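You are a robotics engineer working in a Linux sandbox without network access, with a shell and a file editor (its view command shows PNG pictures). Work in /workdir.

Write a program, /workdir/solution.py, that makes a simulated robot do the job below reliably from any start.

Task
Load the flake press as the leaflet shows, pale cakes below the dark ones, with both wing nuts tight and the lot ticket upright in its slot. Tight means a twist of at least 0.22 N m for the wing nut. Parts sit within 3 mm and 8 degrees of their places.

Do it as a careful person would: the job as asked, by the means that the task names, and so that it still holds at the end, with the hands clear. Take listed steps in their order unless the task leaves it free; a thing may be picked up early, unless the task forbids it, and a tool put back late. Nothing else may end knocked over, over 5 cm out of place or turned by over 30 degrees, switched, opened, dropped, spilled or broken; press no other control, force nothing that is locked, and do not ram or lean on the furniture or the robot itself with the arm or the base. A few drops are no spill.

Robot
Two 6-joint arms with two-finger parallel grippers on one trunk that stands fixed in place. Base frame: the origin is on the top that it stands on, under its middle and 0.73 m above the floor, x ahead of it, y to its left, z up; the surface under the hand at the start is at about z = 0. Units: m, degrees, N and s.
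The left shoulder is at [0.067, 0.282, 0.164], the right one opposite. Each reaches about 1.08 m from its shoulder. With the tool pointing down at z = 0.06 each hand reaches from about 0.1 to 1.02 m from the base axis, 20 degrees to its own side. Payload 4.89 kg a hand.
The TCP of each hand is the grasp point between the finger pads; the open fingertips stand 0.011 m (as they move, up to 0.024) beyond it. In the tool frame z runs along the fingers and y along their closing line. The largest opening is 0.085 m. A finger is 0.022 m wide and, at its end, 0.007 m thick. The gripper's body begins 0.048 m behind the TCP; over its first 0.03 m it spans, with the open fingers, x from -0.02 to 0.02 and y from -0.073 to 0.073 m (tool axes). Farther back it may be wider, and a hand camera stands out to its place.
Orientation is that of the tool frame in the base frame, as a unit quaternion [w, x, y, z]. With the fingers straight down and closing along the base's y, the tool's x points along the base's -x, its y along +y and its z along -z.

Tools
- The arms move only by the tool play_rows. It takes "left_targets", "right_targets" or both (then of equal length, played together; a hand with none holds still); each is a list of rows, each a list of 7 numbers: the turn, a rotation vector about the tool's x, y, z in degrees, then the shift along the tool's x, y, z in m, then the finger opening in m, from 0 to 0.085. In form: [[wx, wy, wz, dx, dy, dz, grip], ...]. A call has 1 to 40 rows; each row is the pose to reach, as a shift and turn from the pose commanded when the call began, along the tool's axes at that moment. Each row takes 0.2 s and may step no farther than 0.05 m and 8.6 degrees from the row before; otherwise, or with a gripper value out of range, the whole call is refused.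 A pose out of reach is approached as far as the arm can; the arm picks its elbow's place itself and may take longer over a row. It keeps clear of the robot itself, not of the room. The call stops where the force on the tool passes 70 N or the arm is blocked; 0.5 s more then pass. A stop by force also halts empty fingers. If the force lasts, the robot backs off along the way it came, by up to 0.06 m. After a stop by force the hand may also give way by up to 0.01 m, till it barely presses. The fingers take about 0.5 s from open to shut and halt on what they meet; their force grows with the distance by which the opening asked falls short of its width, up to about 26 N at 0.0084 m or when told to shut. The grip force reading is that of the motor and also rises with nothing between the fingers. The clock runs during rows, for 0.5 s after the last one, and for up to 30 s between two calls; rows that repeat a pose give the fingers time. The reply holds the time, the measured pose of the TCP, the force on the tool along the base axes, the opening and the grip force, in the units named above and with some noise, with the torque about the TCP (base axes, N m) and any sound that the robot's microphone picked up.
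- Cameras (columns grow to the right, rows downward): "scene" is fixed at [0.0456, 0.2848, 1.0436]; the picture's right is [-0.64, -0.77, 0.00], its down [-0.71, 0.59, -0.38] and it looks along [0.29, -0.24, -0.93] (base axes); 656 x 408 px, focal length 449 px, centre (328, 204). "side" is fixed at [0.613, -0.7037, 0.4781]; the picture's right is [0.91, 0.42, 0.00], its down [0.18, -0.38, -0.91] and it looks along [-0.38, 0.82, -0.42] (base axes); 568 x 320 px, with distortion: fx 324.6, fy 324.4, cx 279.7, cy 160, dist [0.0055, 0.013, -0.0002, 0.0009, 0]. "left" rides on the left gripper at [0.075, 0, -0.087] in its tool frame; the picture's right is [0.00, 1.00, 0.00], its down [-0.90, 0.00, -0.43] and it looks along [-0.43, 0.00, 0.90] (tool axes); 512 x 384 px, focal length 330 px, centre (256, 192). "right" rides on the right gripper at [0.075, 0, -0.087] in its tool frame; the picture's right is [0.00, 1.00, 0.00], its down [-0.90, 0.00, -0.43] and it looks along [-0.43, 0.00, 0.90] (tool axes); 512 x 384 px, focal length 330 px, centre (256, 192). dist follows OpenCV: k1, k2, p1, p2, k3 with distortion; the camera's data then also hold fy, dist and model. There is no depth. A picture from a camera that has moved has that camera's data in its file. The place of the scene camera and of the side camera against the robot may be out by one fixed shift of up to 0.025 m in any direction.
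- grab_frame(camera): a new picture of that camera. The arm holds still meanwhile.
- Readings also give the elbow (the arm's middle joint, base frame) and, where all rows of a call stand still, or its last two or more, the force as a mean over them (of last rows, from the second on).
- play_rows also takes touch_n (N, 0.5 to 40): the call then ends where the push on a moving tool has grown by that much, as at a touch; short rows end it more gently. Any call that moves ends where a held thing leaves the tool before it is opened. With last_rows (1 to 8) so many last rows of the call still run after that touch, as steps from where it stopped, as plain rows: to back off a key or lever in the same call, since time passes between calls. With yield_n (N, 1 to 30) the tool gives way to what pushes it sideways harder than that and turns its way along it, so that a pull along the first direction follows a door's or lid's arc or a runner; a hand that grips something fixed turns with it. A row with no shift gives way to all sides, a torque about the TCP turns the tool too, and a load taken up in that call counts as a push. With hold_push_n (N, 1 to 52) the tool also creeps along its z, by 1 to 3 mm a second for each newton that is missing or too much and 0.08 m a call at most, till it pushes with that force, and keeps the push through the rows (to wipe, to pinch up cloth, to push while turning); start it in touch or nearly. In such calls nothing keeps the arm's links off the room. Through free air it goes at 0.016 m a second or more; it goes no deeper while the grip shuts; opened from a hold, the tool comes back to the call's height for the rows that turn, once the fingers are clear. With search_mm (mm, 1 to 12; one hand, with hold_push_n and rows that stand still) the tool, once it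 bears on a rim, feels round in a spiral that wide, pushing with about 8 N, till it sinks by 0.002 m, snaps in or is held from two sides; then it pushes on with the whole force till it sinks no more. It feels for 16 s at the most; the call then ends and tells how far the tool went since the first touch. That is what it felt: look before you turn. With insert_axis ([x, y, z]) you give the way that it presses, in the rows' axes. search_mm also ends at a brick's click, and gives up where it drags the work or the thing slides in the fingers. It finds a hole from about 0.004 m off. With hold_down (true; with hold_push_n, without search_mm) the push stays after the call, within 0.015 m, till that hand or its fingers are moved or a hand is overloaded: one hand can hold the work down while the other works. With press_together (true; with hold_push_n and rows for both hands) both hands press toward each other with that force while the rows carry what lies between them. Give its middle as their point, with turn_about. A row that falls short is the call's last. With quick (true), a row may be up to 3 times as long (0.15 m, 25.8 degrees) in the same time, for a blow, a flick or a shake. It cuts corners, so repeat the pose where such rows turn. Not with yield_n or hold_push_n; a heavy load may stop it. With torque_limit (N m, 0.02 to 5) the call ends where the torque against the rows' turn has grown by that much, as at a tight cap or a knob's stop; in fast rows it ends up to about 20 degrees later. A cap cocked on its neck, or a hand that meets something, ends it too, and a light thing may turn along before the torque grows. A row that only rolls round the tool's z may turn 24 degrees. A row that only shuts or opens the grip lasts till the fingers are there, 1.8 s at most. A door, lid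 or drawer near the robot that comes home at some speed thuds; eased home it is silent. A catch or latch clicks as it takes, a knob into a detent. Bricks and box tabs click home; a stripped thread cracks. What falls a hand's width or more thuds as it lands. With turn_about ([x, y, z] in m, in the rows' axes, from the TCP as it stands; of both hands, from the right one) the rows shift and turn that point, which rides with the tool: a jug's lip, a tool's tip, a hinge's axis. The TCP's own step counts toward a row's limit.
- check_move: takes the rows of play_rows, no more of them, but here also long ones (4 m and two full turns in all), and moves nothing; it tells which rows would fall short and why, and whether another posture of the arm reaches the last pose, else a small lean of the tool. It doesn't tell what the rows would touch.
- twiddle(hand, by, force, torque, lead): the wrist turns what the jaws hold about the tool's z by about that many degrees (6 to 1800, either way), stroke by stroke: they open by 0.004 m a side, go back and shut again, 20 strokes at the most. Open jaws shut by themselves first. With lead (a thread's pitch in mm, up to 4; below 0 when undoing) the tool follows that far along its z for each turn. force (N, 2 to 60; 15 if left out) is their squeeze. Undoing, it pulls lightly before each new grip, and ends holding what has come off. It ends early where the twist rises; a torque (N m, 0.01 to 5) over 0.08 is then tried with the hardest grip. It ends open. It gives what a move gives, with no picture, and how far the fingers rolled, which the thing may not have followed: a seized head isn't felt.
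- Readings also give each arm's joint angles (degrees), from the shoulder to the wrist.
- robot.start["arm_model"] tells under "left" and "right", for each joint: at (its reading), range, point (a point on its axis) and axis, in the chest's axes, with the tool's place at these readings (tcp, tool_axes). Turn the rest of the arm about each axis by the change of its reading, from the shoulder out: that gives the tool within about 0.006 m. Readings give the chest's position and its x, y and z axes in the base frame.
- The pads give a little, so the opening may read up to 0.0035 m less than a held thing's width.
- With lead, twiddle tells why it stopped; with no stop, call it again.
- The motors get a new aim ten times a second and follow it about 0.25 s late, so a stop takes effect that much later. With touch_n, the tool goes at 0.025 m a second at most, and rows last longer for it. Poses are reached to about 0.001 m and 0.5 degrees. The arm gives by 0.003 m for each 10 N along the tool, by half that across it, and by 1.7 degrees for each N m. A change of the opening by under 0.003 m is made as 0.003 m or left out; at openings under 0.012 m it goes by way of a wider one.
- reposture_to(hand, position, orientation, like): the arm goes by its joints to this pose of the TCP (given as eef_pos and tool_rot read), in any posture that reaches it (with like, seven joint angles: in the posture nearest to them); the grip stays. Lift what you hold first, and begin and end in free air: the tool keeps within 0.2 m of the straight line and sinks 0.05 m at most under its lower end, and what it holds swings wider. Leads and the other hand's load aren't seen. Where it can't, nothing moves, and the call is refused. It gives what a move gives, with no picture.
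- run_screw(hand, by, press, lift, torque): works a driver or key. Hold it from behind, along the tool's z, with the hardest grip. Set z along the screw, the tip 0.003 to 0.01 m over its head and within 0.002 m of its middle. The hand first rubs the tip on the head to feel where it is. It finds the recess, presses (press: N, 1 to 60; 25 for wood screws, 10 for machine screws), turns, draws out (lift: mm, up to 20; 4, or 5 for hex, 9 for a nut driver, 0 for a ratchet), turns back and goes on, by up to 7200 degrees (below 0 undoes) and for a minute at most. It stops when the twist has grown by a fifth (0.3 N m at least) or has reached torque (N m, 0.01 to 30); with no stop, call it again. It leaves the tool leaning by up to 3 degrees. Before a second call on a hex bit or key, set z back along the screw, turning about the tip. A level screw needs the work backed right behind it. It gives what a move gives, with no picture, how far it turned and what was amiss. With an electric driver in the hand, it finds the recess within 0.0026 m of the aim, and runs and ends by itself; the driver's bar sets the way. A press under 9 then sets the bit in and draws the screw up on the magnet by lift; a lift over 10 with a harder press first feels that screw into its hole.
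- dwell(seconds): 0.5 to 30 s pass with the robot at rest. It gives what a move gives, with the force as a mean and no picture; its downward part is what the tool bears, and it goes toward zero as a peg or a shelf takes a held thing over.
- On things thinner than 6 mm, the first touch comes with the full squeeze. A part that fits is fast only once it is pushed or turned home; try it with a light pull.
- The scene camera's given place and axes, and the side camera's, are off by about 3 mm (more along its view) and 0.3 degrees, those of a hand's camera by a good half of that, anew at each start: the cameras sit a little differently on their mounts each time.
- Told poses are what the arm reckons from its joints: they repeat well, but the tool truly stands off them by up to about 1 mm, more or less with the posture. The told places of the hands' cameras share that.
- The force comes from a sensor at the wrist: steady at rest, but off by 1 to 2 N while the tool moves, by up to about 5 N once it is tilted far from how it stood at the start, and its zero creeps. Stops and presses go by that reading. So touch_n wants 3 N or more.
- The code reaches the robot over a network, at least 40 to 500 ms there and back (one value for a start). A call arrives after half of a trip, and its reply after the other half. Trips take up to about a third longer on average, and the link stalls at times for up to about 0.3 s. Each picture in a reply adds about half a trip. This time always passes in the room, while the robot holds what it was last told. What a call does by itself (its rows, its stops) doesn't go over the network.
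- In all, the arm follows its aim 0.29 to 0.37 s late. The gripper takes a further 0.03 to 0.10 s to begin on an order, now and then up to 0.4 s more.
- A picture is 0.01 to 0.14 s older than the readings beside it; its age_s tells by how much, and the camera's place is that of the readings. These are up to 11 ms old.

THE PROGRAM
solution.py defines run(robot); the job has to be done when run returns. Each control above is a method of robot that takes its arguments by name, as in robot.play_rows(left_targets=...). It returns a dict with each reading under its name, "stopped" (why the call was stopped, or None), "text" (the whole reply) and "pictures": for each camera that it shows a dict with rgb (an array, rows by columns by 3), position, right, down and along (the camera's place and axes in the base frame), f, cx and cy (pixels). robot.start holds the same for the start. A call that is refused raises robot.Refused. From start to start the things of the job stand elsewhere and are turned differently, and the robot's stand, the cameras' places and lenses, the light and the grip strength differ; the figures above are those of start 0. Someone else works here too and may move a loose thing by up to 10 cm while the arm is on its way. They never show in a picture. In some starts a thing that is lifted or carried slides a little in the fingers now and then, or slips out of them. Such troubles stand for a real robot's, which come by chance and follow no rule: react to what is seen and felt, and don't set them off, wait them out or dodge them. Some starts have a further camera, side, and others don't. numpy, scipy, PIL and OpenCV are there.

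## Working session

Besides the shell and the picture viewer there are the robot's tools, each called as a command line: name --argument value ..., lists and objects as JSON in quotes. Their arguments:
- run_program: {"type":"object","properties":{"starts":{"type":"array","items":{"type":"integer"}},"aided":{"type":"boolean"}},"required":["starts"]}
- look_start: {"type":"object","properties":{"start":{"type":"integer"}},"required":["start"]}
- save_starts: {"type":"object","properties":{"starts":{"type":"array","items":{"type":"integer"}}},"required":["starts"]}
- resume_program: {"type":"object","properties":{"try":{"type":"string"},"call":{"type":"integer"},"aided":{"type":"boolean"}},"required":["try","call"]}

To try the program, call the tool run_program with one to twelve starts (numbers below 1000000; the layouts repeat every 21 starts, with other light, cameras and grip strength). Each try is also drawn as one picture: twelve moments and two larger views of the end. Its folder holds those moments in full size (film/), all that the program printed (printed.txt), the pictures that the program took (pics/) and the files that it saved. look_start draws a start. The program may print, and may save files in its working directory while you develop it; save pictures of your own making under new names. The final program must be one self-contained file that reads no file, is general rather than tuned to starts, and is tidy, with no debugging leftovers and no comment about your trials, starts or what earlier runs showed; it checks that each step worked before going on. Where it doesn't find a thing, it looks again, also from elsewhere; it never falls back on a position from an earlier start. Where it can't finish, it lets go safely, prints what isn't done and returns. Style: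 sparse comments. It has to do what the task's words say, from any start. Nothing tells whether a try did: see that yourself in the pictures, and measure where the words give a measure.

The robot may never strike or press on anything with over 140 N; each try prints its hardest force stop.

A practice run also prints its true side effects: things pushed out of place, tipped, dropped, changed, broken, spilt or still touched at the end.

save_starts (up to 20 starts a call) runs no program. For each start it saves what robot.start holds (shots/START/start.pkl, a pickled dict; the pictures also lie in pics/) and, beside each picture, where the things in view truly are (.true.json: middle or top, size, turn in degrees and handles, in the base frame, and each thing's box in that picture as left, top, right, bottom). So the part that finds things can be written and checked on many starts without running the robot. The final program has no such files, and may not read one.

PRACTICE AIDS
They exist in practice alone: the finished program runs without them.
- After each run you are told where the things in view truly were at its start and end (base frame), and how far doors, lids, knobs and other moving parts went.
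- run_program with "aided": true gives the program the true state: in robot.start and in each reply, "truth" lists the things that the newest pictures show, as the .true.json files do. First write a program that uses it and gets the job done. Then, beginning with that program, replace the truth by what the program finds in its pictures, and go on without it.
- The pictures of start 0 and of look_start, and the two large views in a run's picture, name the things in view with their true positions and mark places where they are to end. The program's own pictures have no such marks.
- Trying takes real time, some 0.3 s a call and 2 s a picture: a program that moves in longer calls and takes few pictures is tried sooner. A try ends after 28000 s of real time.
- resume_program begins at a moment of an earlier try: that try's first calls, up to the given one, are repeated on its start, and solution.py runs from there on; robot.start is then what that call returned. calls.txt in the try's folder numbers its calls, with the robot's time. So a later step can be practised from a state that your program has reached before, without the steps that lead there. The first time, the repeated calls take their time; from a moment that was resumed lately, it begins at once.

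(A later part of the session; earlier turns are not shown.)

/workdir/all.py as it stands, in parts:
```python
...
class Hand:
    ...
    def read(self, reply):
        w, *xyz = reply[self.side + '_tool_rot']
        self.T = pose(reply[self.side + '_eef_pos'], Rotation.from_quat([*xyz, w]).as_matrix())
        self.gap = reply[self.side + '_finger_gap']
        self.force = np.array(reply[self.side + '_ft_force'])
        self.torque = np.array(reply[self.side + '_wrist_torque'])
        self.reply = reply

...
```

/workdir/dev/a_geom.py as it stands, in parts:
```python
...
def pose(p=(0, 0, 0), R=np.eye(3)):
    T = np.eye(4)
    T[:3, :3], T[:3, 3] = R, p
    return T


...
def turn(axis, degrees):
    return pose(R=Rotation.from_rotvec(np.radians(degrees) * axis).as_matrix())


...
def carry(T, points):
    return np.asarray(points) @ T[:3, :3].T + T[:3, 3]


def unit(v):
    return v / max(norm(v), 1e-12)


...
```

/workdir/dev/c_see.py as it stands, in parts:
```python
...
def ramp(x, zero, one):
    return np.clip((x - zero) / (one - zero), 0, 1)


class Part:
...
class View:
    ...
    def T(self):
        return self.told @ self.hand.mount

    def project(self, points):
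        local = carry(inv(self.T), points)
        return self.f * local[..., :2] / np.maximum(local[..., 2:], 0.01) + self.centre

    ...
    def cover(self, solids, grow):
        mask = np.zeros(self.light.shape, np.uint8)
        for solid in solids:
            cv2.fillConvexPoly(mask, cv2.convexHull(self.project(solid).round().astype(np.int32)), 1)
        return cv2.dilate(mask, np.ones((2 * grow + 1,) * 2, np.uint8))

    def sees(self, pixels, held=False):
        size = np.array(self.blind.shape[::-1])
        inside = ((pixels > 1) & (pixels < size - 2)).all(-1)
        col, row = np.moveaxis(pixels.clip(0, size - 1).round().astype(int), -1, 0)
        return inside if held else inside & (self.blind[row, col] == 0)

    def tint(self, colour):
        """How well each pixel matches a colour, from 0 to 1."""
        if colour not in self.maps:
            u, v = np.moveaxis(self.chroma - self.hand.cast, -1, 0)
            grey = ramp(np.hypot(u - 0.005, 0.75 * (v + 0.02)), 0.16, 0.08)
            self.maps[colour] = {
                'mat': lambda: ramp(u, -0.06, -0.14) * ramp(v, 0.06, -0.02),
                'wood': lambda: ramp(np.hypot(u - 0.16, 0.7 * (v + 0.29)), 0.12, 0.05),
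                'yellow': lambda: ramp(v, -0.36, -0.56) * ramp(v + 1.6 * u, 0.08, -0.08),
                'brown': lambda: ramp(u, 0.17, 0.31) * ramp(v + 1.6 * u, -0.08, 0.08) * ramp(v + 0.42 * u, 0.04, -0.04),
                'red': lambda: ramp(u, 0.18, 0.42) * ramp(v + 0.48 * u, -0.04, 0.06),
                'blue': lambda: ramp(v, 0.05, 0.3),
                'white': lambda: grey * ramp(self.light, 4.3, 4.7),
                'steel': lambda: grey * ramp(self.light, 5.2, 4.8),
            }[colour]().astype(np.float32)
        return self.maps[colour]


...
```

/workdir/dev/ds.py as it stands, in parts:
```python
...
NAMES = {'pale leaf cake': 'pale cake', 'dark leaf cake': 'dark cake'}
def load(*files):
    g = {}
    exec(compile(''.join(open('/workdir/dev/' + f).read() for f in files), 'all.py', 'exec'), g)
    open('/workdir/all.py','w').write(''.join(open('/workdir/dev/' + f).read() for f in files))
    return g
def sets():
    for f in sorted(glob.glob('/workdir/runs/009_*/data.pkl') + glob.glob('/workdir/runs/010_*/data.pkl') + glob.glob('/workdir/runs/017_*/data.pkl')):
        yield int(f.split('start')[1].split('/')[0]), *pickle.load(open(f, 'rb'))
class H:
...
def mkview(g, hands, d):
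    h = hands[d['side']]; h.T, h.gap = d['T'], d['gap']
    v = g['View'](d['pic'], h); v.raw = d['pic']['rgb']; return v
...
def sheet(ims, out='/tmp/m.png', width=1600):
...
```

```bash
cd /workdir/dev && cat d_plan.py x_common.py x_phys.py x_nut.py ds.py collect.py; cat /tmp/t3.py
```

```text
# ---------------------------------------------------------------- planning

STACK = ('pale cake', 'parting plate', 'dark cake', 'follower block', 'yoke bar', 'die spring', 'wing nut')
ON_STUD = ('die spring', 'wing nut')
DEPTHS = {  # how far below a part's middle the fingertips go, best first, in mm
    'pale cake': (1, -1, -3), 'dark cake': (4, 2, 0, -2), 'parting plate': (5, 3.5, 2, 1.4),
    'follower block': (5, 1, -3, -7), 'yoke bar': (4, 2.5, 1), 'die spring': (7, 4, 0, -4),
    'wing nut': (9, 8, 7, 6, 5, 4), 'lot ticket': (-17,),
}
Grasp = namedtuple('Grasp', 'cost T width opening')
Plan = namedtuple('Plan', 'cost hand grasp goal end')


def seat(kind, end):
    """Where a part belongs, in the press's frame."""
    height = SHAPES[kind].size[2] / 2 + BED_TOP * MM
    if kind == 'lot ticket':
        return shift(0, SLOT_Y * MM, height)
    x = 0 if kind == 'yoke bar' else STUD_X if kind in ON_STUD else POCKET_X
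    return shift(end * x * MM, 0, height + sum(SHAPES[k].size[2] for k in STACK[:STACK.index(kind)]))


def entry(kind):
    """How far above its seat a part first meets the press."""
    top = SLOT_TOP if kind == 'lot ticket' else STUD_TOP if kind in ON_STUD + ('yoke bar',) else GUIDE_TOP
    return max(top * MM + SHAPES[kind].size[2] / 2 - seat(kind, 1)[2, 3], 0)


def stances(kind):
    """The turns of a part that leave it standing as it should."""
    step = 15 if kind in ON_STUD else 180 if kind in ('yoke bar', 'lot ticket') else 90
    flips = (0,) if kind in ('wing nut', 'lot ticket') else (0, 180)
    return [turn(Z, yaw) @ turn(X, flip) for flip in flips for yaw in range(0, 360, step)]


def closing_lines(part):
    x, y, z = part.T[:3, :3].T
    if part.kind in ON_STUD and not part.upright:
        level = unit(np.cross(z, Z))
        return [level, -level]
    if part.kind == 'die spring':
        return [np.cos(a) * x + np.sin(a) * y for a in np.radians(np.arange(0, 360, 15))]
    lines = [y] if part.kind in ('yoke bar', 'wing nut', 'lot ticket') and part.upright else [x, y, z]
    return [s * c for c in lines for s in (1, -1) if abs(c[2]) < 0.5]


def grasps(hand, part, obstacles):
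    """All the ways in which this hand can take the part where it lies, best first."""
    found = []
    centre = part.T[:3, 3]
    corners = carry(part.T, part.shape.corners) - centre
    for closing in closing_lines(part):
        width = np.ptp(corners @ closing)
        if width > 0.07:
            continue
        up = part.T[:3, 2] if part.upright else unit(Z - closing * closing[2])
        depths = np.array(DEPTHS[part.kind]) * MM
        if not part.upright:
            depths = np.minimum(-(corners @ up).min() - np.arange(0.5, 5) * MM, 0.009)
        square = pose(centre, np.column_stack([np.cross(closing, -up), closing, -up]))
        for pitch in (0, 5, -5, 12, -12, 20, -20, 27, -27, 34, -34, 41, -41, 48, -48):
            aimed = square @ turn(Y, pitch)
            lean = angle(aimed[:3, 2], -Z)
            if lean > 52 or abs(pitch) > 20 and part.kind == 'yoke bar':
                continue
            for (i, depth), spare in itertools.product(enumerate(depths), (0.016, 0.008)):
                bite = (depth - 0.011 * abs(np.sin(np.radians(pitch)))) / np.cos(np.radians(pitch))
                T = aimed @ shift(z=bite - fingertip(width))
                if hand.posture(T)[0] < 0:
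                    break
                if hand.room(T, obstacles, width) < 0:
                    continue
                room = min(hand.room(T @ shift(z=-back), obstacles, width + spare) for back in (0.045, 0.025, 0.01, 0))
                if room > 0:
                    cost = 0.3 * lean + abs(pitch) + 4 * i + 6 * (spare < 0.01) + 4 * max(0, 2 - room / MM)
                    found.append(Grasp(cost + 0.01 * abs(hand.posture(T)[1]), T, width, width + spare))
                    break
    return sorted(found, key=lambda grasp: grasp.cost)


def release_lift(part):
    """How far above its seat a part is let go, so that the fingertips stay off the press."""
    return 0.0068 if part.kind == 'lot ticket' else 0


def plan_fitting(hand, part, options, press, ends, obstacles):
    """The best way to take the part straight to its seat."""
    best = None
    limit = 2 if part.kind in ('wing nut', 'lot ticket') else 6 if part.kind in STACK[:3] else 21
    for grasp in options:
        if best and grasp.cost > best.cost:
            break
        held = inv(part.T) @ grasp.T
        for end, stance in itertools.product(ends, stances(part.kind)):
            goal = press @ shift(z=release_lift(part)) @ seat(part.kind, end) @ stance
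            T = goal @ held
            lean = angle(T[:3, 2], -Z)
            if lean > limit or part.kind not in ON_STUD and abs(T[:3, 1] @ press[:3, 1]) < 0.9:
                continue
            roll = abs(hand.posture(T)[1])
            cost = grasp.cost + lean + 0.02 * roll + 0.5 * max(0, roll - 160)
            if best and cost > best.cost:
                continue
            room = min(hand.room(shift(z=up) @ T, obstacles, grasp.width + 0.008)
                       for up in (0, 0.015, 0.03, entry(part.kind) + 0.02))
            cost += 4 * max(0, 3 - room / MM)
            if room > 0 and (not best or cost < best.cost):
                best = Plan(cost, hand, grasp, goal, end)
    return best
import pickle
NAMES = {'pale leaf cake': 'pale cake', 'dark leaf cake': 'dark cake'}
class Part:
    def __init__(self, kind, T):
        self.kind, self.T, self.shape = kind, T, SHAPES[kind]
    @property
    def upright(self): return self.T[2,2] > 0.85
class Obstacles:
    def __init__(self, groups, boards=()):
        groups = [(np.zeros((0, 3)), 0)] + groups
        self.points = np.vstack([p for p, _ in groups])
        self.margins = np.concatenate([np.full(len(p), m) for p, m in groups])
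        self.boards = boards
    def floor(self, points):
        z = np.zeros(len(points))
        for T, half in self.boards:
            z[(np.abs(carry(inv(T), points)[:, :2]) < half + 0.003).all(1)] = BOARD_TOP * MM
        return z
class View:
    def __init__(s, pic, hand):
        s.d = dict(pic=pic, side=hand.side, T=hand.T, gap=hand.gap)
def say(h, w): print(w, 'p', (h.T[:3,3]*1000).round(1), 'gap', round(h.gap*1000,1), 'F', h.force, 'M', h.torque, 'gf', h.reply[h.side+'_grip_force'], h.reply['stopped'], [l for l in h.reply['text'].split('\n') if 'sound' in l or 'heard' in l], flush=True)

import pickle
NAMES = {'pale leaf cake': 'pale cake', 'dark leaf cake': 'dark cake'}
class Part:
    def __init__(self, kind, T):
        self.kind, self.T, self.shape = kind, T, SHAPES[kind]
    @property
    def upright(self): return self.T[2,2] > 0.85
class Obstacles:
    def __init__(self, groups, boards=()):
        groups = [(np.zeros((0, 3)), 0)] + groups
        self.points = np.vstack([p for p, _ in groups])
        self.margins = np.concatenate([np.full(len(p), m) for p, m in groups])
        self.boards = boards
    def floor(self, points):
        z = np.zeros(len(points))
        for T, half in self.boards:
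            z[(np.abs(carry(inv(T), points)[:, :2]) < half + 0.003).all(1)] = BOARD_TOP * MM
        return z
class View:
    def __init__(s, pic, hand):
        s.d = dict(pic=pic, side=hand.side, T=hand.T, gap=hand.gap)
def say(h, w): print(w, 'p', (h.T[:3,3]*1000).round(1), 'gap', round(h.gap*1000,1), 'F', h.force, 'M', h.torque, 'gf', h.reply[h.side+'_grip_force'], h.reply['stopped'], [l for l in h.reply['text'].split('\n') if 'sound' in l or 'heard' in l], flush=True)
def run(robot):
    hands = [Hand(robot, s) for s in ('left', 'right')]
    parts = []; data = []
    for t in robot.start['truth']:
        k = NAMES.get(t['name'], t['name'])
        if k in SHAPES: parts.append(Part(k, pose(t['centre']) @ turn(Z, t['yaw'])))
        if k == 'press bed': press = shift(*t['centre'][:2], 0) @ turn(Z, t['yaw'])
        if 'leaflet' in k:
            u, v = np.mgrid[-.21:.21:60j, 0:1:40j].reshape(2, -1)
            leaf = carry(shift(*t['centre'][:2], 0) @ turn(Z, t['yaw']), np.column_stack([u, -.097 + .19 * v, .265 * v]))
    boards = [(shift(0.315, 0.225), np.array([0.12, 0.125])), (shift(0.315, -0.25), np.array([0.12, 0.125]))]
    placed = []
    def obstacles(skip=None):
        return Obstacles([(carry(p.T, p.shape.skin), 0.002) for p in parts if p is not skip] + [(carry(press, PRESS.skin), 0.0003), (leaf, 0.01)], boards)
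    for h in hands: h.move(h.home)
    def pick(h, part, g):
        h.grip = g.opening
        assert h.go(g.T @ shift(z=-0.045), obstacles(), [g.T])
        data.append(('pre', part.kind, part.T, None, press, [(p.kind, p.T) for p in placed], h.look().d))
        h.move(g.T, touch_n=5); say(h, 'down')
        h.settle(g.T)
        h.set_grip(0); say(h, 'shut')
        h.load = Part(part.kind, inv(h.T) @ part.T)
        h.move(shift(z=0.03) @ h.T); say(h, 'lifted')
    last = None
    for kind in STACK + ('lot ticket',):
        ends = [0] if kind in ('yoke bar', 'lot ticket') else [-1, 1]
        while ends:
            part = [p for p in parts if p.kind == kind][0]
            h = hands[int(part.T[1, 3] < 0)]
            if last is not None and last is not h: assert last.go(last.home, obstacles())
            last = h
            options = grasps(h, part, obstacles(part))
            plan = plan_fitting(h, part, options, press, ends, obstacles(part))
            print('==', kind, len(options), plan and (plan.cost, plan.end))
            if plan is None:
                g = options[0]; pick(h, part, g); parts.remove(part)
                goal = shift(0.33, 0.215, part.T[2,3]) @ pose(R=part.T[:3,:3]) if h.sign > 0 else shift(0.25, -0.16, part.T[2,3]) @ pose(R=part.T[:3,:3])
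                T = goal @ inv(h.load.T)
                assert h.go(shift(z=0.03) @ T, obstacles())
                h.move(T, 0.003, touch_n=4); say(h, 'staged')
                part.T = h.T @ h.load.T; parts.insert(0, part); h.load = None
                h.set_grip(g.opening); h.move(h.T @ shift(z=-0.045))
                continue
            pick(h, part, plan.grasp); parts.remove(part)
            T = plan.goal @ inv(h.load.T)
            assert h.go(shift(z=entry(kind) + 0.012) @ T, obstacles(), [T])
            data.append(('hover', kind, h.T @ h.load.T, h.load.T, press, [(p.kind, p.T) for p in placed], h.look().d))
            pickle.dump(data, open('data.pkl', 'wb'))
            if kind == 'wing nut': say(h, 'hover'); print(T.tolist()); return
            h.move(shift(z=0.003) @ T, 0.004, touch_n=5); say(h, 'near')
            h.move(shift(z=-0.002) @ T, 0.001, touch_n=3); say(h, 'seat'); print('  above seat', (h.T[2,3]-T[2,3])*1000)
            part.T = plan.goal; placed.append(part); h.load = None; ends.remove(plan.end)
            h.set_grip(plan.grasp.width + 0.008); say(h, 'open')
            h.move(shift(z=entry(kind) + 0.03) @ h.T, 0.02); say(h, 'out')
            data.append(('after', kind, part.T, None, press, [(p.kind, p.T) for p in placed], h.look().d))
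            parts.append(Part(kind, part.T)); parts[-1].kind = 'x'
def run(robot):
    h = Hand(robot, 'right'); h.grip = 0
    press = shift(0.355, -0.043) @ turn(Z, 17)
    obs = Obstacles([(carry(press, PRESS.skin), 0.0003)])
    def tr(): print('   ', h.reply['t'], [(t['centre'], t['yaw']) for t in h.reply['truth'] if t['name'] in ('wing nut', 'die spring', 'lot ticket')])
    def roll(deg, dz=0, step=20, **o):
        n = int(np.ceil(abs(deg) / step))
        A = h.aim
        rows = [[0, 0, deg * (i + 1) / n, 0, 0, dz * (i + 1) / n, h.grip] for i in range(n)]
        h.read(robot.play_rows(right_targets=rows, **o))
        h.aim = h.T if h.reply['stopped'] or 'hold_push_n' in o else A @ turn(Z, deg) @ shift(z=dz)
    def fwd(): return h.posture(h.aim)[1] + 165
    def start(end):
        T = shift(*carry(press, (end * 0.09, 0, 0.1472))) @ pose(R=h.T[:3, :3])
        h.go(shift(z=0.016) @ T, obs)
        h.move(shift(z=-0.003) @ T, 0.002, touch_n=4); say(h, 'touch')
        done = fwd(); roll(done, 0, 12, hold_push_n=5, torque_limit=0.3); say(h, 'first')
        A = h.aim
        h.move(shift(z=0.003) @ A, 0.001, touch_n=4); say(h, 'pull'); h.move(shift(z=-0.0003) @ h.aim)
        while done < 1900:
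            h.set_grip(0.05); roll(-180); h.set_grip(0)
            d = min(180, 1980 - done); roll(d, d / 360 * 0.00125, torque_limit=0.3); done += d
        say(h, 'run down'); tr()
        h.set_grip(0.05); T = h.aim; h.move(shift(z=0.04) @ T); return T
    TA = start(1)
    part = Part('wing nut', shift(0.251, -0.282, 0.0215) @ turn(Z, -38))
    g = grasps(h, part, Obstacles([], [(shift(0.315, -0.25), np.array([0.12, 0.125]))]))[0]
    h.grip = g.opening; h.go(g.T @ shift(z=-0.045), obs); h.move(g.T); h.set_grip(0); h.move(shift(z=0.03) @ h.aim)
    h.load = Part('wing nut', inv(g.T) @ part.T)
    TB = start(-1); h.load = None
    for T in (TB, TA, TB):
        if h.posture(T)[1] < 0: T = T @ turn(Z, -180)
        h.go(shift(z=0.04) @ T, obs); h.move(T); h.set_grip(0)
        for k in range(22):
            if fwd() < 20:
                h.set_grip(0.05); roll(-180); h.set_grip(0)
            roll(20, 0.00007, 5); print(k, h.torque[2], round(h.force[2], 1), end=' | ')
            if h.torque[2] > 0.36: break
        print(); tr(); say(h, 'tight'); h.look()
        h.set_grip(0.05)
        if apart(T, TB) < 0.01: TB = h.aim
        h.move(shift(z=0.04) @ h.aim)
    part = Part('lot ticket', shift(0.315, -0.335, 0.036) @ turn(Z, 180))
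    opts = grasps(h, part, obs); plan = plan_fitting(h, part, opts, press, [0], obs); g = plan.grasp
    h.grip = 0.03; h.go(g.T @ shift(z=-0.045), obs); h.look(); h.move(g.T); h.set_grip(0); say(h, 'ticket'); h.move(shift(z=0.04) @ h.aim); say(h, 'lifted'); tr()
    h.load = Part('lot ticket', inv(g.T) @ part.T)
    T = plan.goal @ inv(h.load.T); print(T[:3, 3])
    h.go(shift(z=0.02) @ T, obs); h.look(); tr()
    h.move(shift(z=-0.006) @ T, 0.002, touch_n=3); say(h, 'in'); tr(); h.look()
    h.set_grip(0.012); say(h, 'open'); tr(); h.load = None
    h.move(shift(z=0.03) @ h.aim); h.look()
import pickle, glob, os, types
import numpy as np
NAMES = {'pale leaf cake': 'pale cake', 'dark leaf cake': 'dark cake'}
def load(*files):
    g = {}
    exec(compile(''.join(open('/workdir/dev/' + f).read() for f in files), 'all.py', 'exec'), g)
    open('/workdir/all.py','w').write(''.join(open('/workdir/dev/' + f).read() for f in files))
    return g
def sets():
    for f in sorted(glob.glob('/workdir/runs/009_*/data.pkl') + glob.glob('/workdir/runs/010_*/data.pkl') + glob.glob('/workdir/runs/017_*/data.pkl')):
        yield int(f.split('start')[1].split('/')[0]), *pickle.load(open(f, 'rb'))
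class H:
    def __init__(s, side): s.side, s.mount, s.cast, s.load = side, np.eye(4), None, None
def mkview(g, hands, d):
    h = hands[d['side']]; h.T, h.gap = d['T'], d['gap']
    v = g['View'](d['pic'], h); v.raw = d['pic']['rgb']; return v
def draw(g, view, parts, others=(), sc=3, crop=True, creases=True, pad=14):
    import cv2
    im = cv2.resize(view.raw[..., ::-1], None, fx=sc, fy=sc, interpolation=cv2.INTER_CUBIC); allp = []
    for p in parts:
        w, px, n, rim, L = g['contour'](p, view, [o for o in others if o is not p], creases); allp.append(px)
        for q, r in zip((px + 0.5) * sc - 0.5, rim): cv2.circle(im, tuple((q * 4).round().astype(int).tolist()), 4, (0, 0, 255) if r else (0, 255, 255), -1, cv2.LINE_AA, 2)
    allp = np.vstack(allp) if allp else []
    if crop and len(allp):
        a = ((allp.min(0) - pad) * sc).clip(0).astype(int); b = ((allp.max(0) + pad) * sc).astype(int); im = im[a[1]:b[1], a[0]:b[0]]
    return im
def sheet(ims, out='/tmp/m.png', width=1600):
    import cv2
    rows = [[]]; x = 0
    for im in ims:
        if x + im.shape[1] > width and rows[-1]: rows.append([]); x = 0
        rows[-1].append(im); x += im.shape[1]
    R = []
    for r in rows:
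        h = max(i.shape[0] for i in r); r = np.hstack([np.pad(i, ((0, h - i.shape[0]), (0, 0), (0, 0))) for i in r]); R.append(np.pad(r, ((0, 0), (0, max(0, width - r.shape[1])), (0, 0)))[:, :width])
    cv2.imwrite(out, np.vstack(R))

import pickle
NAMES = {'pale leaf cake': 'pale cake', 'dark leaf cake': 'dark cake'}
class View:
    def __init__(s, pic, hand):
        s.d = dict(pic=pic, side=hand.side, T=hand.T, gap=hand.gap)
def run(robot):
    hands = [Hand(robot, s) for s in ('left', 'right')]
    truth = {}
    def note(r):
        for t in r['truth'] if isinstance(r['truth'], list) else r['truth']['things']:
            truth[(t['name'], tuple(t['centre']))] = t
    note(robot.start)
    none = np.zeros((0, 4)); data = []
    for h in hands:
        h.move(h.home)
    for h in hands:
        for y in (0.34, 0.10):
            ok = h.go(pose((0.40, y * h.sign, 0.48)) @ turn(Z, 90) @ turn(X, 180) @ inv(CAMERA), none)
            data.append(('survey', ok, h.look().d))
        h.go(h.home, none)
    pts = []
    for t in truth.values():
        T = pose(t.get('centre', (0,0,0))) @ turn(Z, t.get('yaw', 0)); k = NAMES.get(t['name'], t['name'])
        if k in SHAPES: pts.append(carry(T, SHAPES[k].skin))
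        if k == 'press bed':
            P = shift(*t['centre'][:2], 0) @ turn(Z, t['yaw']); pts.append(carry(P, PRESS.skin))
        if 'leaflet' in k:
            u, v = np.mgrid[-.21:.21:60j, 0:1:40j].reshape(2, -1)
            pts.append(carry(shift(*t['centre'][:2], 0) @ turn(Z, t['yaw']), np.column_stack([u, -.097 + .19 * v, .265 * v])))
    pts = np.vstack(pts); obs = np.column_stack([pts, np.full(len(pts), 0.005)])
    for h in hands:
        for yaw in (-100, 0, 100):
            ok = h.go(pointing((*P[:2, 3], 0.19), yaw - 30 * h.sign), obs)
            data.append(('press', ok, h.look().d))
        todo = [t for t in truth.values() if NAMES.get(t['name'], t['name']) in SHAPES and (h.sign < 0) == (t['name'] in ('parting plate', 'yoke bar', 'wing nut', 'lot ticket'))]
        seen = set()
        for t in sorted(todo, key=lambda t: -t['tilt']):
            if t['name'] in seen and not t['tilt']: continue
            seen.add(t['name']); dirs = []
            for yaw, pitch in [(0, 25), (0, -5), (-60 * h.sign, -5), (0, 55), (-45 * h.sign, 55), (45 * h.sign, 55), (-45 * h.sign, 25), (-90 * h.sign, 55), (0, 40), (-45 * h.sign, 40)]:
                R = pointing((0, 0, 0), yaw, pitch); C = R @ CAMERA
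                d = 0.26 if t['name'] == 'yoke bar' else 0.2
                T = pose(t['centre'] - C[:3, 3] - d * C[:3, 2] + 0.012 * C[:3, 1]) @ R
                if all(angle(C[:3, 2], q) > 25 for q in dirs) and h.room(T, obs) > 0.005 and h.go(T, obs):
                    dirs.append(C[:3, 2]); data.append((t['name'], t['centre'], h.look().d))
                    if len(dirs) == 2: break
            if len(dirs) < 2: print('few views', t['name'], t['centre'], len(dirs))
        print('home', h.go(h.home, obs))
    pickle.dump((list(truth.values()), data), open('data.pkl', 'wb'))
import sys,time; sys.path.insert(0,'/workdir/dev')
from ds import *
g=load('a_geom.py','b_hand.py','c_see.py','c_find.py'); globals().update(g)
ims=[]
for st,truth,data in sets():
    hands={s:H(s) for s in('left','right')}
    V=[(l,c,mkview(g,hands,d)) for l,c,d in data]
    S=[v for l,c,v in V if l=='survey']; t0=time.time()
    lf=find_leaflet(S); 
    for v in S: v.blind|=v.cover([lf],4)
    B=find_boards(S); P=find_press(S); t1=time.time()
    tp=[t for t in truth if t['name']=='press bed'][0]; tl=[t for t in truth if 'leaflet' in t['name']]
    print('==',st,'leaf',lf.mean(0).round(3),round(heading(lf[1]-lf[0])-180),[(t['centre'][:2],t['yaw']) for t in tl],'boards',[(b[:2,3].round(3).tolist(),round(heading(b[:,0]))) for b in B],'press',P[:2,3].round(3),round(heading(P[:,0])),tp['centre'][:2],tp['yaw'])
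    def floor(p):
        z=np.zeros(len(p))
        for T in B: z[(np.abs(carry(inv(T),p)[:,:2])<BOARD_HALF).all(1)]=0.011
        return z
    press=fit(Part('press',P),S,FLAT,(6,4,3,2))
    for s,h in hands.items():
        vs=[v for l,c,v in V if l=='press' and v.hand is h]
        p=fit(Part('press',shift(*tp['centre'][:2])@turn(Z,tp['yaw'])),vs,FLAT,(8,6,4,3,3,2,2,1.5),calibrate=h)
        print('   slot',[round(slot_darkness(p.at(p.T@turn(Z,a)),vs,[]),2) for a in(0,180)],end='')
    F=find_parts(S,list(SHAPES),[press],floor); print('  time',round(t1-t0,1),round(time.time()-t1,1))
    used=set();o=[]
    for t in truth:
        k=NAMES.get(t['name'],t['name'])
        if k not in SHAPES: continue
        p=min(F,key=lambda p:norm(p.T[:3,3]-t['centre'])); used.add(id(p)); e=(p.T[:3,3]-t['centre'])*1000; tilt=angle(p.T[:3,2],Z)
        bad=p.kind!=k or norm(e)>4 or abs(tilt-t['tilt'])>8 or p.score<0.65
        if bad: print('   ',k,'->',p.kind,e.round(1),round(tilt),t['tilt'],round(p.score,2))
    for p in F:
        if id(p) not in used: print('    extra',p.kind,p.T[:3,3].round(3),round(p.score,2))
    if st in(0,25): ims+=[draw(g,v,F,sc=1.5,crop=False,creases=False) for v in S[1:3]]
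sheet(ims)
```

```bash
cd /workdir && ls; ls runs shots | head -80; ls start0/pics
```

```text
all.py
dev
pics
runs
shots
solution.py
start0
runs:
003_start0
004_start0
005_start0
006_start0
007_start0
008_start0
009_start0
010_start22
010_start25
010_start26
010_start27
010_start28
010_start29
010_start30
010_start35
011_start20
012_start20
013_start20
014_start20
015_start20
016_start20

shots:
0
1
10
11
12
13
14
15
16
17
18
19
2
20
3
4
5
6
7
8
9
000_left.json
000_left.png
000_right.json
000_right.png
000_scene.json
000_scene.png
000_side.json
000_side.png
```

View /workdir/start0/pics/000_scene.png

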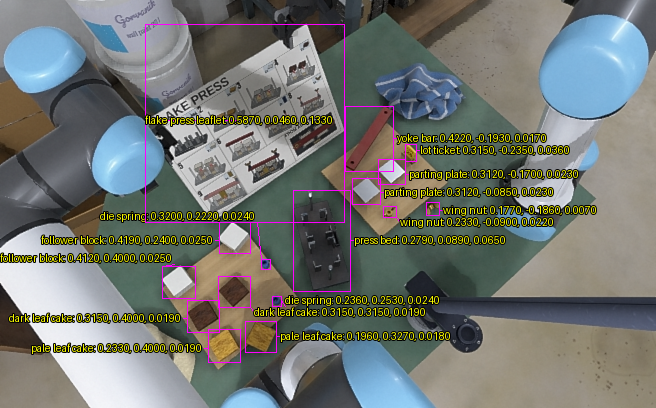

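```bash
cd /workdir && time python3 /tmp/t3.py
```

```text
== 0 leaf [0.584 0.048 0.132] -92 [([0.587, 0.046], -91.0)] boards [([0.314, -0.15], -1), ([0.314, 0.324], -1)] press [0.278 0.09 ] 156 [0.279, 0.089] -25.0
   slot [np.float64(1.32), np.float64(-0.26)]   slot [np.float64(1.58), np.float64(-0.1)]  time 2.3 12.4
    extra die spring [ 0.526 -0.412  0.012] 0.58
    extra die spring [ 0.545 -0.357  0.014] 0.56
    extra parting plate [ 0.406 -0.471  0.027] 0.51
    extra die spring [ 0.534 -0.389  0.015] 0.5
== 22 leaf [0.602 0.051 0.132] -90 [([0.604, 0.054], -90.0)] boards [([0.314, -0.249], -1), ([0.317, 0.225], -1)] press [ 0.314 -0.027] 165 [0.315, -0.027] -14.0
   slot [np.float64(0.58), np.float64(-0.09)]   slot [np.float64(1.65), np.float64(-0.07)]  time 2.2 14.5
    dark cake -> dark cake [0.1 0.3 0.5] 2 0 0.52
    extra die spring [ 0.547 -0.456  0.006] 0.55
== 25 leaf [0.584 0.081 0.132] -92 [] boards [([0.311, -0.15], -1), ([0.317, 0.324], 1)] press [0.356 0.108] 177 [0.357, 0.109] 176.0
   slot [np.float64(1.83), np.float64(-0.01)]   slot [np.float64(1.2), np.float64(-0.13)]  time 2.5 13.7
    dark cake -> dark cake [ 1.8 -0.4 -3.9] 4 0 0.62
    follower block -> follower block [ 2.2 -0.3 -3.4] 60 0 0.92
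    dark cake -> dark cake [ 1.2 -0.9 -2.8] 10 0 0.56
    wing nut -> wing nut [ 1.3 -0.6  3. ] 1 0 0.54
== 27 leaf [ 0.581 -0.096  0.132] -92 [([0.585, -0.094], -91.0)] boards [([0.314, -0.303], 1), ([0.314, 0.174], -1)] press [ 0.338 -0.066] 90 [0.338, -0.063] -90.0
   slot [np.float64(0.67), np.float64(-0.07)]   slot [np.float64(0.44), np.float64(-0.14)]  time 2.3 14.5
    extra parting plate [ 0.301 -0.141  0.021] 0.53
== 28 leaf [0.596 0.054 0.132] -88 [([0.595, 0.057], -87.0)] boards [([0.317, -0.15], 0), ([0.32, 0.324], -1)] press [0.329 0.072] 21 [0.327, 0.074] 20.0
   slot [np.float64(1.44), np.float64(-0.27)]   slot [np.float64(1.44), np.float64(-0.1)]  time 2.3 14.2
    dark cake -> dark cake [ 1.3 -0.8 -0.9] 2 0 0.6
    dark cake -> dark cake [ 1.6 -0.5 -0.7] 4 0 0.61
    extra die spring [ 0.534 -0.389  0.009] 0.65
    extra die spring [ 0.543 -0.358  0.014] 0.55
    extra die spring [ 0.526 -0.41   0.011] 0.53
== 29 leaf [0.578 0.087 0.132] -92 [([0.58, 0.088], -91.0)] boards [([0.317, -0.135], 2), ([0.311, 0.33], 2)] press [0.284 0.096] 174 [0.284, 0.095] 173.0
   slot [np.float64(1.7), np.float64(-0.13)]   slot [np.float64(1.27), np.float64(-0.2)]  time 2.3 14.7
    extra die spring [ 0.535 -0.389  0.006] 0.66
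    extra die spring [ 0.527 -0.413  0.007] 0.53
    extra die spring [ 0.546 -0.355  0.013] 0.52
== 30 leaf [0.582 0.039 0.132] -90 [([0.586, 0.041], -90.0)] boards [([0.314, -0.15], 0), ([0.317, 0.327], 1)] press [0.302 0.057] 21 [0.303, 0.059] -159.0
   slot [np.float64(1.66), np.float64(-0.05)]   slot [np.float64(0.98), np.float64(-0.14)]  time 2.1 15.0
    dark cake -> pale cake [24.1 86.8  0.3] 1 0 0.77
    dark cake -> dark cake [-0.6 -0.5  2.5] 11 0 0.6
    wing nut -> wing nut [ 76.9 -32.8  14.1] 4 90 0.74
    extra die spring [ 0.544 -0.355  0.012] 0.52
    extra die spring [ 0.525 -0.409  0.012] 0.52
== 35 leaf [ 0.611 -0.024  0.132] -92 [([0.612, -0.025], -91.0)] boards [([0.314, -0.249], 1), ([0.314, 0.222], 1)] press [ 0.317 -0.015] 90 [0.315, -0.015] -90.0
   slot [np.float64(0.46), np.float64(-0.1)]   slot [np.float64(0.48), np.float64(-0.13)]  time 2.2 14.7
    dark cake -> dark cake [ 0.4 -1.4  0.2] 6 0 0.61
    extra parting plate [ 0.277 -0.092  0.025] 0.66
    extra die spring [ 0.46  -0.572  0.012] 0.64
    extra parting plate [ 0.281 -0.093  0.024] 0.63
    extra die spring [ 0.545 -0.456  0.007] 0.57
    extra parting plate [ 0.45  -0.425  0.028] 0.51
    extra die spring [ 0.442 -0.581  0.016] 0.5
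real	2m14.448s
user	2m12.808s
sys	0m1.385s
```

```bash
cd /workdir && cat > /tmp/t4.py <<'E'
import sys,time; sys.path.insert(0,'/workdir/dev')
from ds import *
g=load('a_geom.py','b_hand.py','c_see.py','c_find.py'); globals().update(g)
ims=[]
for st,truth,data in sets():
    hands={s:H(s) for s in('left','right')}
    V=[(l,c,mkview(g,hands,d)) for l,c,d in data]
    S=[v for l,c,v in V if l=='survey']
    for t in truth:
        k=NAMES.get(t['name'],t['name'])
        if k=='dark cake' or (k=='wing nut' and st in(30,25)):
            p=Part(k,pose(t['centre'])@turn(Z,t['yaw']))
            for v in S:
                c=v.project(p.T[:3,3])
                if not v.sees(c): continue
                if k=='dark cake':
                    m=cv2.erode(v.cover([carry(p.T,s) for s in p.shape.solids],0),np.ones((5,5),np.uint8))>0
                    ch=v.chroma[m]-v.hand.cast
                    print(st,k,v.hand.side,np.percentile(ch[:,0],[10,50,90]).round(2),np.percentile(ch[:,1],[10,50,90]).round(2),np.median(v.light[m]).round(2),v.tint('brown')[m].mean().round(2))
                x,y=c.round().astype(int)
                a=np.pad(v.raw,((30,30),(30,30),(0,0)))[y:y+60,x:x+60,::-1]; b=np.pad((v.tint(p.colour)*255).astype(np.uint8),30)[y:y+60,x:x+60]
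                if st in (30,25,22): ims.append(cv2.resize(np.hstack([a,np.dstack([b]*3)]),None,fx=2.5,fy=2.5))
sheet(ims,width=1500)
E
python3 /tmp/t4.py
```

```text
0 dark cake left [0.31 0.36 0.39] [-0.29 -0.24 -0.19] 4.09 0.99
0 dark cake left [0.32 0.36 0.42] [-0.33 -0.25 -0.2 ] 4.02 0.98
0 dark cake left [0.32 0.36 0.39] [-0.28 -0.24 -0.19] 4.1 0.99
0 dark cake left [0.32 0.36 0.4 ] [-0.34 -0.25 -0.19] 4.02 0.99
22 dark cake left [0.32 0.37 0.43] [-0.35 -0.27 -0.22] 3.82 1.0
22 dark cake left [0.32 0.36 0.4 ] [-0.32 -0.26 -0.22] 3.82 0.99
22 dark cake right [0.31 0.36 0.41] [-0.35 -0.27 -0.22] 3.87 0.95
22 dark cake left [0.31 0.35 0.38] [-0.29 -0.24 -0.19] 4.11 0.99
22 dark cake left [0.32 0.35 0.38] [-0.3  -0.25 -0.19] 4.12 0.99
22 dark cake right [0.31 0.36 0.41] [-0.35 -0.26 -0.2 ] 4.14 0.96
25 dark cake left [0.31 0.35 0.38] [-0.29 -0.25 -0.19] 4.13 0.99
25 dark cake left [0.32 0.36 0.39] [-0.33 -0.25 -0.2 ] 4.01 0.99
25 dark cake left [0.32 0.36 0.39] [-0.32 -0.27 -0.21] 3.83 0.98
25 dark cake left [0.32 0.37 0.42] [-0.34 -0.28 -0.22] 3.73 0.98
27 dark cake left [0.32 0.36 0.39] [-0.28 -0.24 -0.19] 4.15 0.99
27 dark cake left [0.32 0.36 0.39] [-0.28 -0.24 -0.18] 4.17 0.99
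27 dark cake right [0.3  0.35 0.41] [-0.33 -0.26 -0.2 ] 4.12 0.94
27 dark cake left [0.32 0.37 0.4 ] [-0.28 -0.24 -0.19] 4.11 0.99
27 dark cake left [0.32 0.36 0.39] [-0.28 -0.23 -0.18] 4.13 0.99
27 dark cake right [0.31 0.36 0.4 ] [-0.32 -0.26 -0.22] 3.92 0.96
28 dark cake left [0.31 0.35 0.39] [-0.3  -0.25 -0.2 ] 4.18 0.98
28 dark cake left [0.31 0.36 0.39] [-0.31 -0.25 -0.2 ] 4.17 0.97
28 dark cake left [0.3  0.35 0.39] [-0.29 -0.25 -0.2 ] 4.15 0.96
28 dark cake left [0.3  0.36 0.39] [-0.3  -0.25 -0.19] 4.15 0.94
29 dark cake left [0.31 0.35 0.39] [-0.3  -0.24 -0.19] 4.15 0.97
29 dark cake left [0.3  0.35 0.39] [-0.31 -0.24 -0.19] 4.19 0.93
29 dark cake left [0.31 0.35 0.39] [-0.3  -0.25 -0.19] 4.14 0.98
29 dark cake left [0.3  0.35 0.39] [-0.29 -0.24 -0.19] 4.2 0.96
30 dark cake left [0.33 0.37 0.4 ] [-0.32 -0.26 -0.21] 3.78 1.0
30 dark cake left [0.33 0.37 0.4 ] [-0.31 -0.26 -0.21] 3.83 1.0
30 dark cake right [0.31 0.37 0.41] [-0.34 -0.26 -0.21] 3.77 0.95
30 dark cake left [0.32 0.36 0.39] [-0.29 -0.25 -0.2 ] 4.08 0.99
30 dark cake left [0.32 0.36 0.38] [-0.29 -0.24 -0.19] 4.12 0.99
30 dark cake right [0.3  0.36 0.4 ] [-0.33 -0.25 -0.2 ] 4.06 0.95
35 dark cake left [0.31 0.35 0.38] [-0.28 -0.24 -0.19] 4.21 0.97
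35 dark cake left [0.31 0.35 0.38] [-0.28 -0.24 -0.19] 4.21 0.95
35 dark cake left [0.31 0.35 0.38] [-0.28 -0.24 -0.19] 4.16 0.96
35 dark cake left [0.31 0.35 0.38] [-0.29 -0.24 -0.19] 4.19 0.97
35 dark cake right [0.32 0.36 0.43] [-0.34 -0.26 -0.2 ] 4.09 0.99
```

View /tmp/m.png

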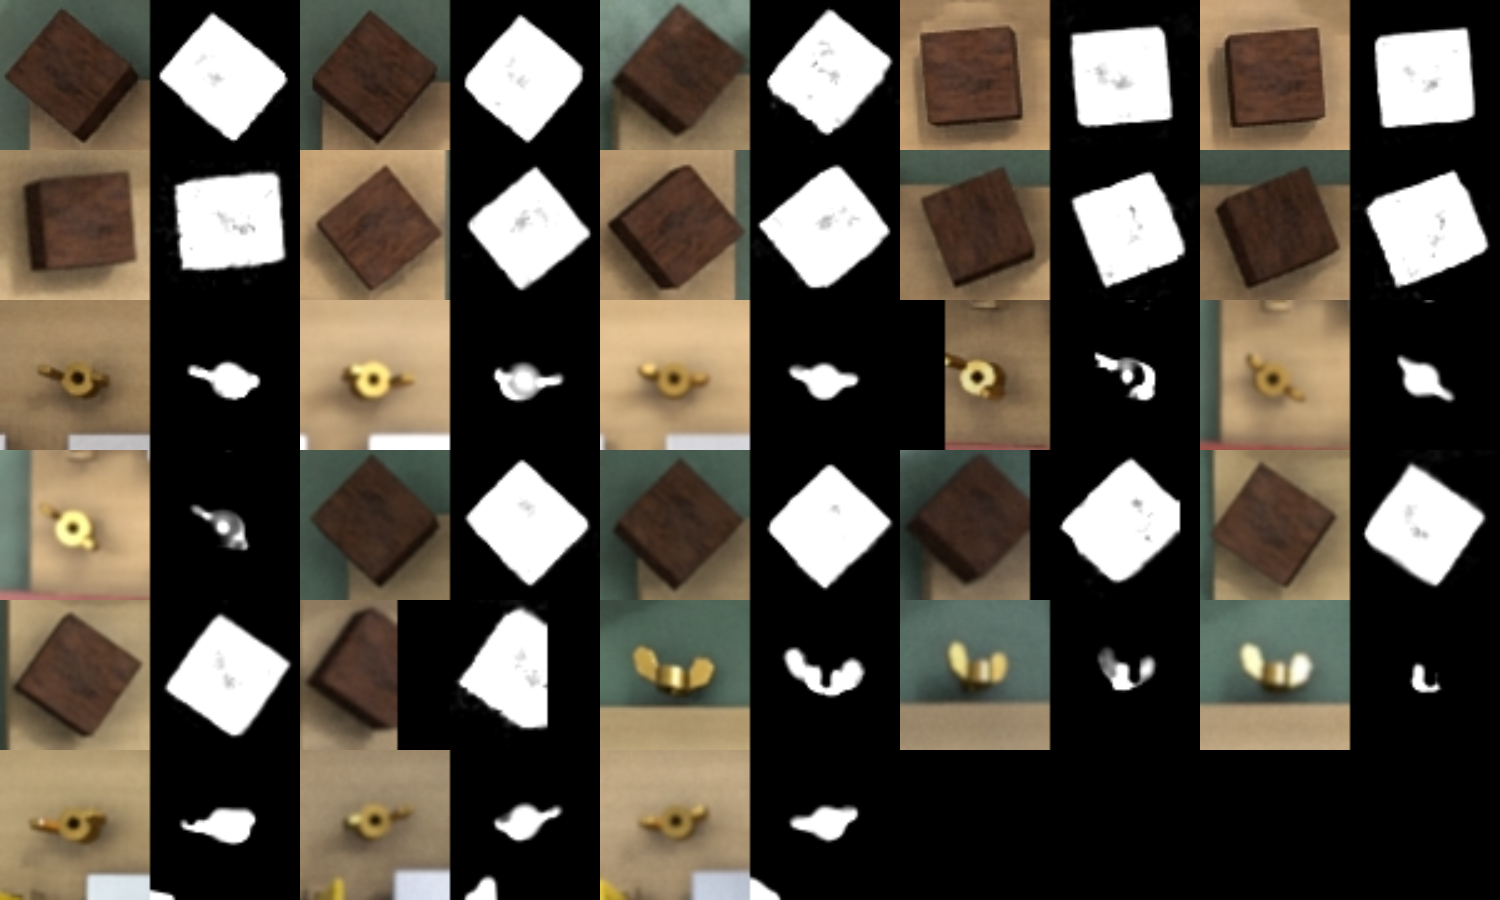

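```bash
cd /workdir && python3 - <<'E'
import re
s=open('dev/c_see.py').read()
s=s.replace("""'yellow': lambda: ramp(v, -0.36, -0.56) * ramp(v + 1.6 * u, 0.08, -0.08),""","""'yellow': lambda: np.maximum(ramp(v, -0.36, -0.56) * ramp(v + 1.6 * u, 0.08, -0.08), glint),""")
s=s.replace("""            self.maps[colour] = {""","""            glint = ramp(self.light, 5.3, 5.42) * ramp(v + 1.6 * u, -0.04, -0.14) * ramp(v, -0.12, -0.22)
            self.maps[colour] = {""")
s=s.replace("ramp(u, 0.17, 0.31) * ramp(v + 1.6","ramp(u, 0.22, 0.33) * ramp(v + 1.6")
open('dev/c_see.py','w').write(s)
E
grep -E "lifted|==|near|seat" runs/011_start20/printed.txt | cut -c1-170 | sed -n 1,80p | grep -A5 -E "yoke|spring|nut" | head -40
cat > /tmp/t5.py <<'E'
import sys,time; sys.path.insert(0,'/workdir/dev')
from ds import *
data=pickle.load(open('/workdir/runs/011_start20/data.pkl','rb'))
import cv2
ims=[];seen=set()
for tag,kind,T,held,press,placed,d in data:
    if tag=='hover' and kind not in seen: seen.add(kind); ims.append(cv2.resize(d['pic']['rgb'][...,::-1],None,fx=.75,fy=.75,interpolation=cv2.INTER_AREA))
for st,truth,data in sets():
    if st==22:
        ims+=[d['pic']['rgb'][48:336,64:448,::-1] for l,c,d in data if l=='lot ticket'][:1]
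sheet(ims,width=1536)
E
python3 /tmp/t5.py
```

```text
== yoke bar 14 (np.float64(10.094479354525644), 0)
lifted p [ 412.3 -286.6   67. ] gap 28.1 F [-0.3  0.2 -1.7] M [-0.04 -0.03 -0.01] gf 22.7 None []
near p [354.9 -44.  133.9] gap 28.1 F [ 0.   0.2 -1.3] M [ 0.   -0.02  0.01] gf 22.6 stopped in row 12 (right hand): the force on the tool changed by as much as was asked
seat p [355.1 -44.1 132.3] gap 28.1 F [ 0.9  0.  -1.4] M [ 0.01  0.03 -0.02] gf 22.5 stopped in row 5 (right hand): the force on the tool changed by as much as was asked;
  above seat 25.7
== die spring 264 (np.float64(0.12853728410098061), -1)
lifted p [290.9 127.8  71.8] gap 17.9 F [ 0.2 -0.6 -0.3] M [ 0.08  0.01 -0.02] gf 23.2 None []
near p [268.9 -69.1 125.4] gap 17.9 F [ 0.7 -0.7 -0.6] M [0.11 0.06 0.  ] gf 23.0 None []
seat p [268.9 -69.1 125.1] gap 17.9 F [ 0.7 -0.8  0.2] M [0.12 0.   0.  ] gf 22.7 stopped in row 4 (left hand): the force on the tool changed by as much as was asked; the
  above seat 2.600000000000005
== die spring 301 (np.float64(0.1845096294702503), 1)
lifted p [367.  155.1  71. ] gap 17.9 F [-0.2 -0.9 -0.9] M [ 0.13 -0.06 -0.02] gf 22.8 None []
near p [440.6 -16.5 125.4] gap 17.9 F [ 0.1 -0.2  0.1] M [ 0.03 -0.01  0.01] gf 22.8 None []
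seat p [441.3 -16.7 125. ] gap 17.9 F [ 0.4 -0.4  0.5] M [ 0.05 -0.02  0.01] gf 22.8 stopped in row 4 (left hand): the force on the tool changed by as much as was asked; 
  above seat 2.600000000000005
== wing nut 12 (np.float64(2.875220634828741), 1)
lifted p [ 232.7 -190.1   67.6] gap 17.9 F [-0.5 -0.6 -0.2] M [ 0.08 -0.07 -0.01] gf 23.0 None []
```

View /tmp/m.png

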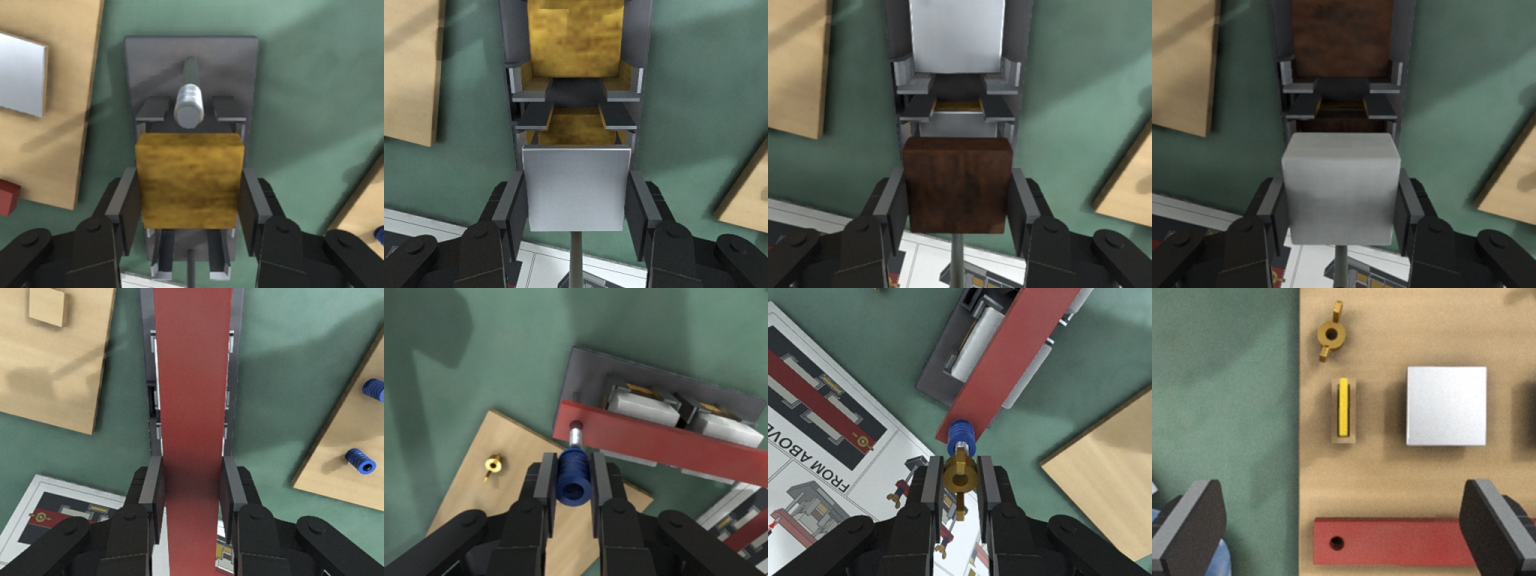

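```bash
cd /workdir && ls pics runs/00[3-8]_start0/pics | head -60; cat > /tmp/t6.py <<'E'
import sys,time; sys.path.insert(0,'/workdir/dev')
from ds import *
import cv2
ims=[]
for st,truth,data in sets():
    for l,c,d in data:
        if l=='lot ticket': ims.append(cv2.resize(d['pic']['rgb'][100:240,196:316,::-1],None,fx=1.6,fy=1.6))
sheet(ims[:16],width=1540)
E
python3 /tmp/t6.py
```

```text
pics:

runs/003_start0/pics:
000_left.json
000_left.png
000_right.json
000_right.png
000_scene.json
000_scene.png
000_side.json
000_side.png
005_left.json
005_left.png
007_left.json
007_left.png
009_left.json
009_left.png
012_left.json
012_left.png
014_left.json
014_left.png
017_left.json
017_left.png
021_left.json
021_left.png
023_left.json
023_left.png
026_left.json
026_left.png
028_left.json
028_left.png
031_left.json
031_left.png
033_left.json
033_left.png

runs/004_start0/pics:
000_left.json
000_left.png
000_right.json
000_right.png
000_scene.json
000_scene.png
000_side.json
000_side.png
007_right.json
007_right.png

runs/005_start0/pics:
000_left.json
000_left.png
000_right.json
000_right.png
000_scene.json
000_scene.png
000_side.json
000_side.png
007_right.json
007_right.png
012_right.json
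```

View /tmp/m.png

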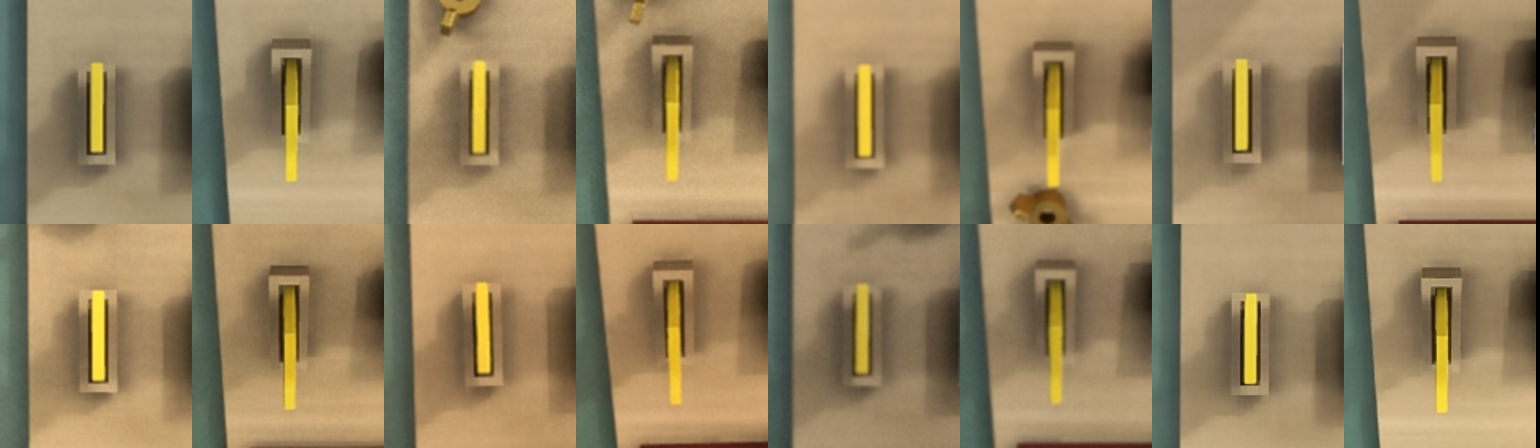

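```bash
cd /workdir && cat > /tmp/t6.py <<'E'
import sys,time; sys.path.insert(0,'/workdir/dev')
from ds import *
g=load('a_geom.py','b_hand.py','c_see.py','c_find.py'); globals().update(g)
ims=[]
for st,truth,data in sets():
    if st not in (0,22): continue
    hands={s:H(s) for s in('left','right')}
    t=[t for t in truth if t['name']=='lot ticket'][0]; print(t)
    for l,c,d in data:
        v=mkview(g,hands,d); c=v.project(np.array(t['centre'])); ray=unit(v.T[:3,3]-t['centre'])
        if v.sees(c) and abs(ray[1])>0.3:
            x,y=c.round().astype(int); print(st,l,ray.round(2))
            ims.append(cv2.resize(np.pad(v.raw,((40,40),(40,40),(0,0)))[y:y+80,x:x+80,::-1],None,fx=2.5,fy=2.5,interpolation=cv2.INTER_CUBIC))
for f in sorted(glob.glob('/workdir/runs/003_start0/pics/0*_left.png'))[1:4]: ims.append(cv2.imread(f))
sheet(ims,width=1540)
E
python3 /tmp/t6.py
```

```text
{'name': 'lot ticket', 'centre': [0.315, -0.235, 0.036], 'size': [0.03, 0.004, 0.05], 'yaw': 180.0, 'tilt': 0, 'foot_top_z': [0.011, 0.061]}
0 survey [0.15 0.59 0.79]
{'name': 'lot ticket', 'centre': [0.315, -0.335, 0.036], 'size': [0.03, 0.004, 0.05], 'yaw': 180.0, 'tilt': 0, 'foot_top_z': [0.011, 0.061]}
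22 survey [0.17 0.46 0.87]
22 yoke bar [0.35 0.31 0.88]
22 yoke bar [-0.16  0.36  0.92]
```

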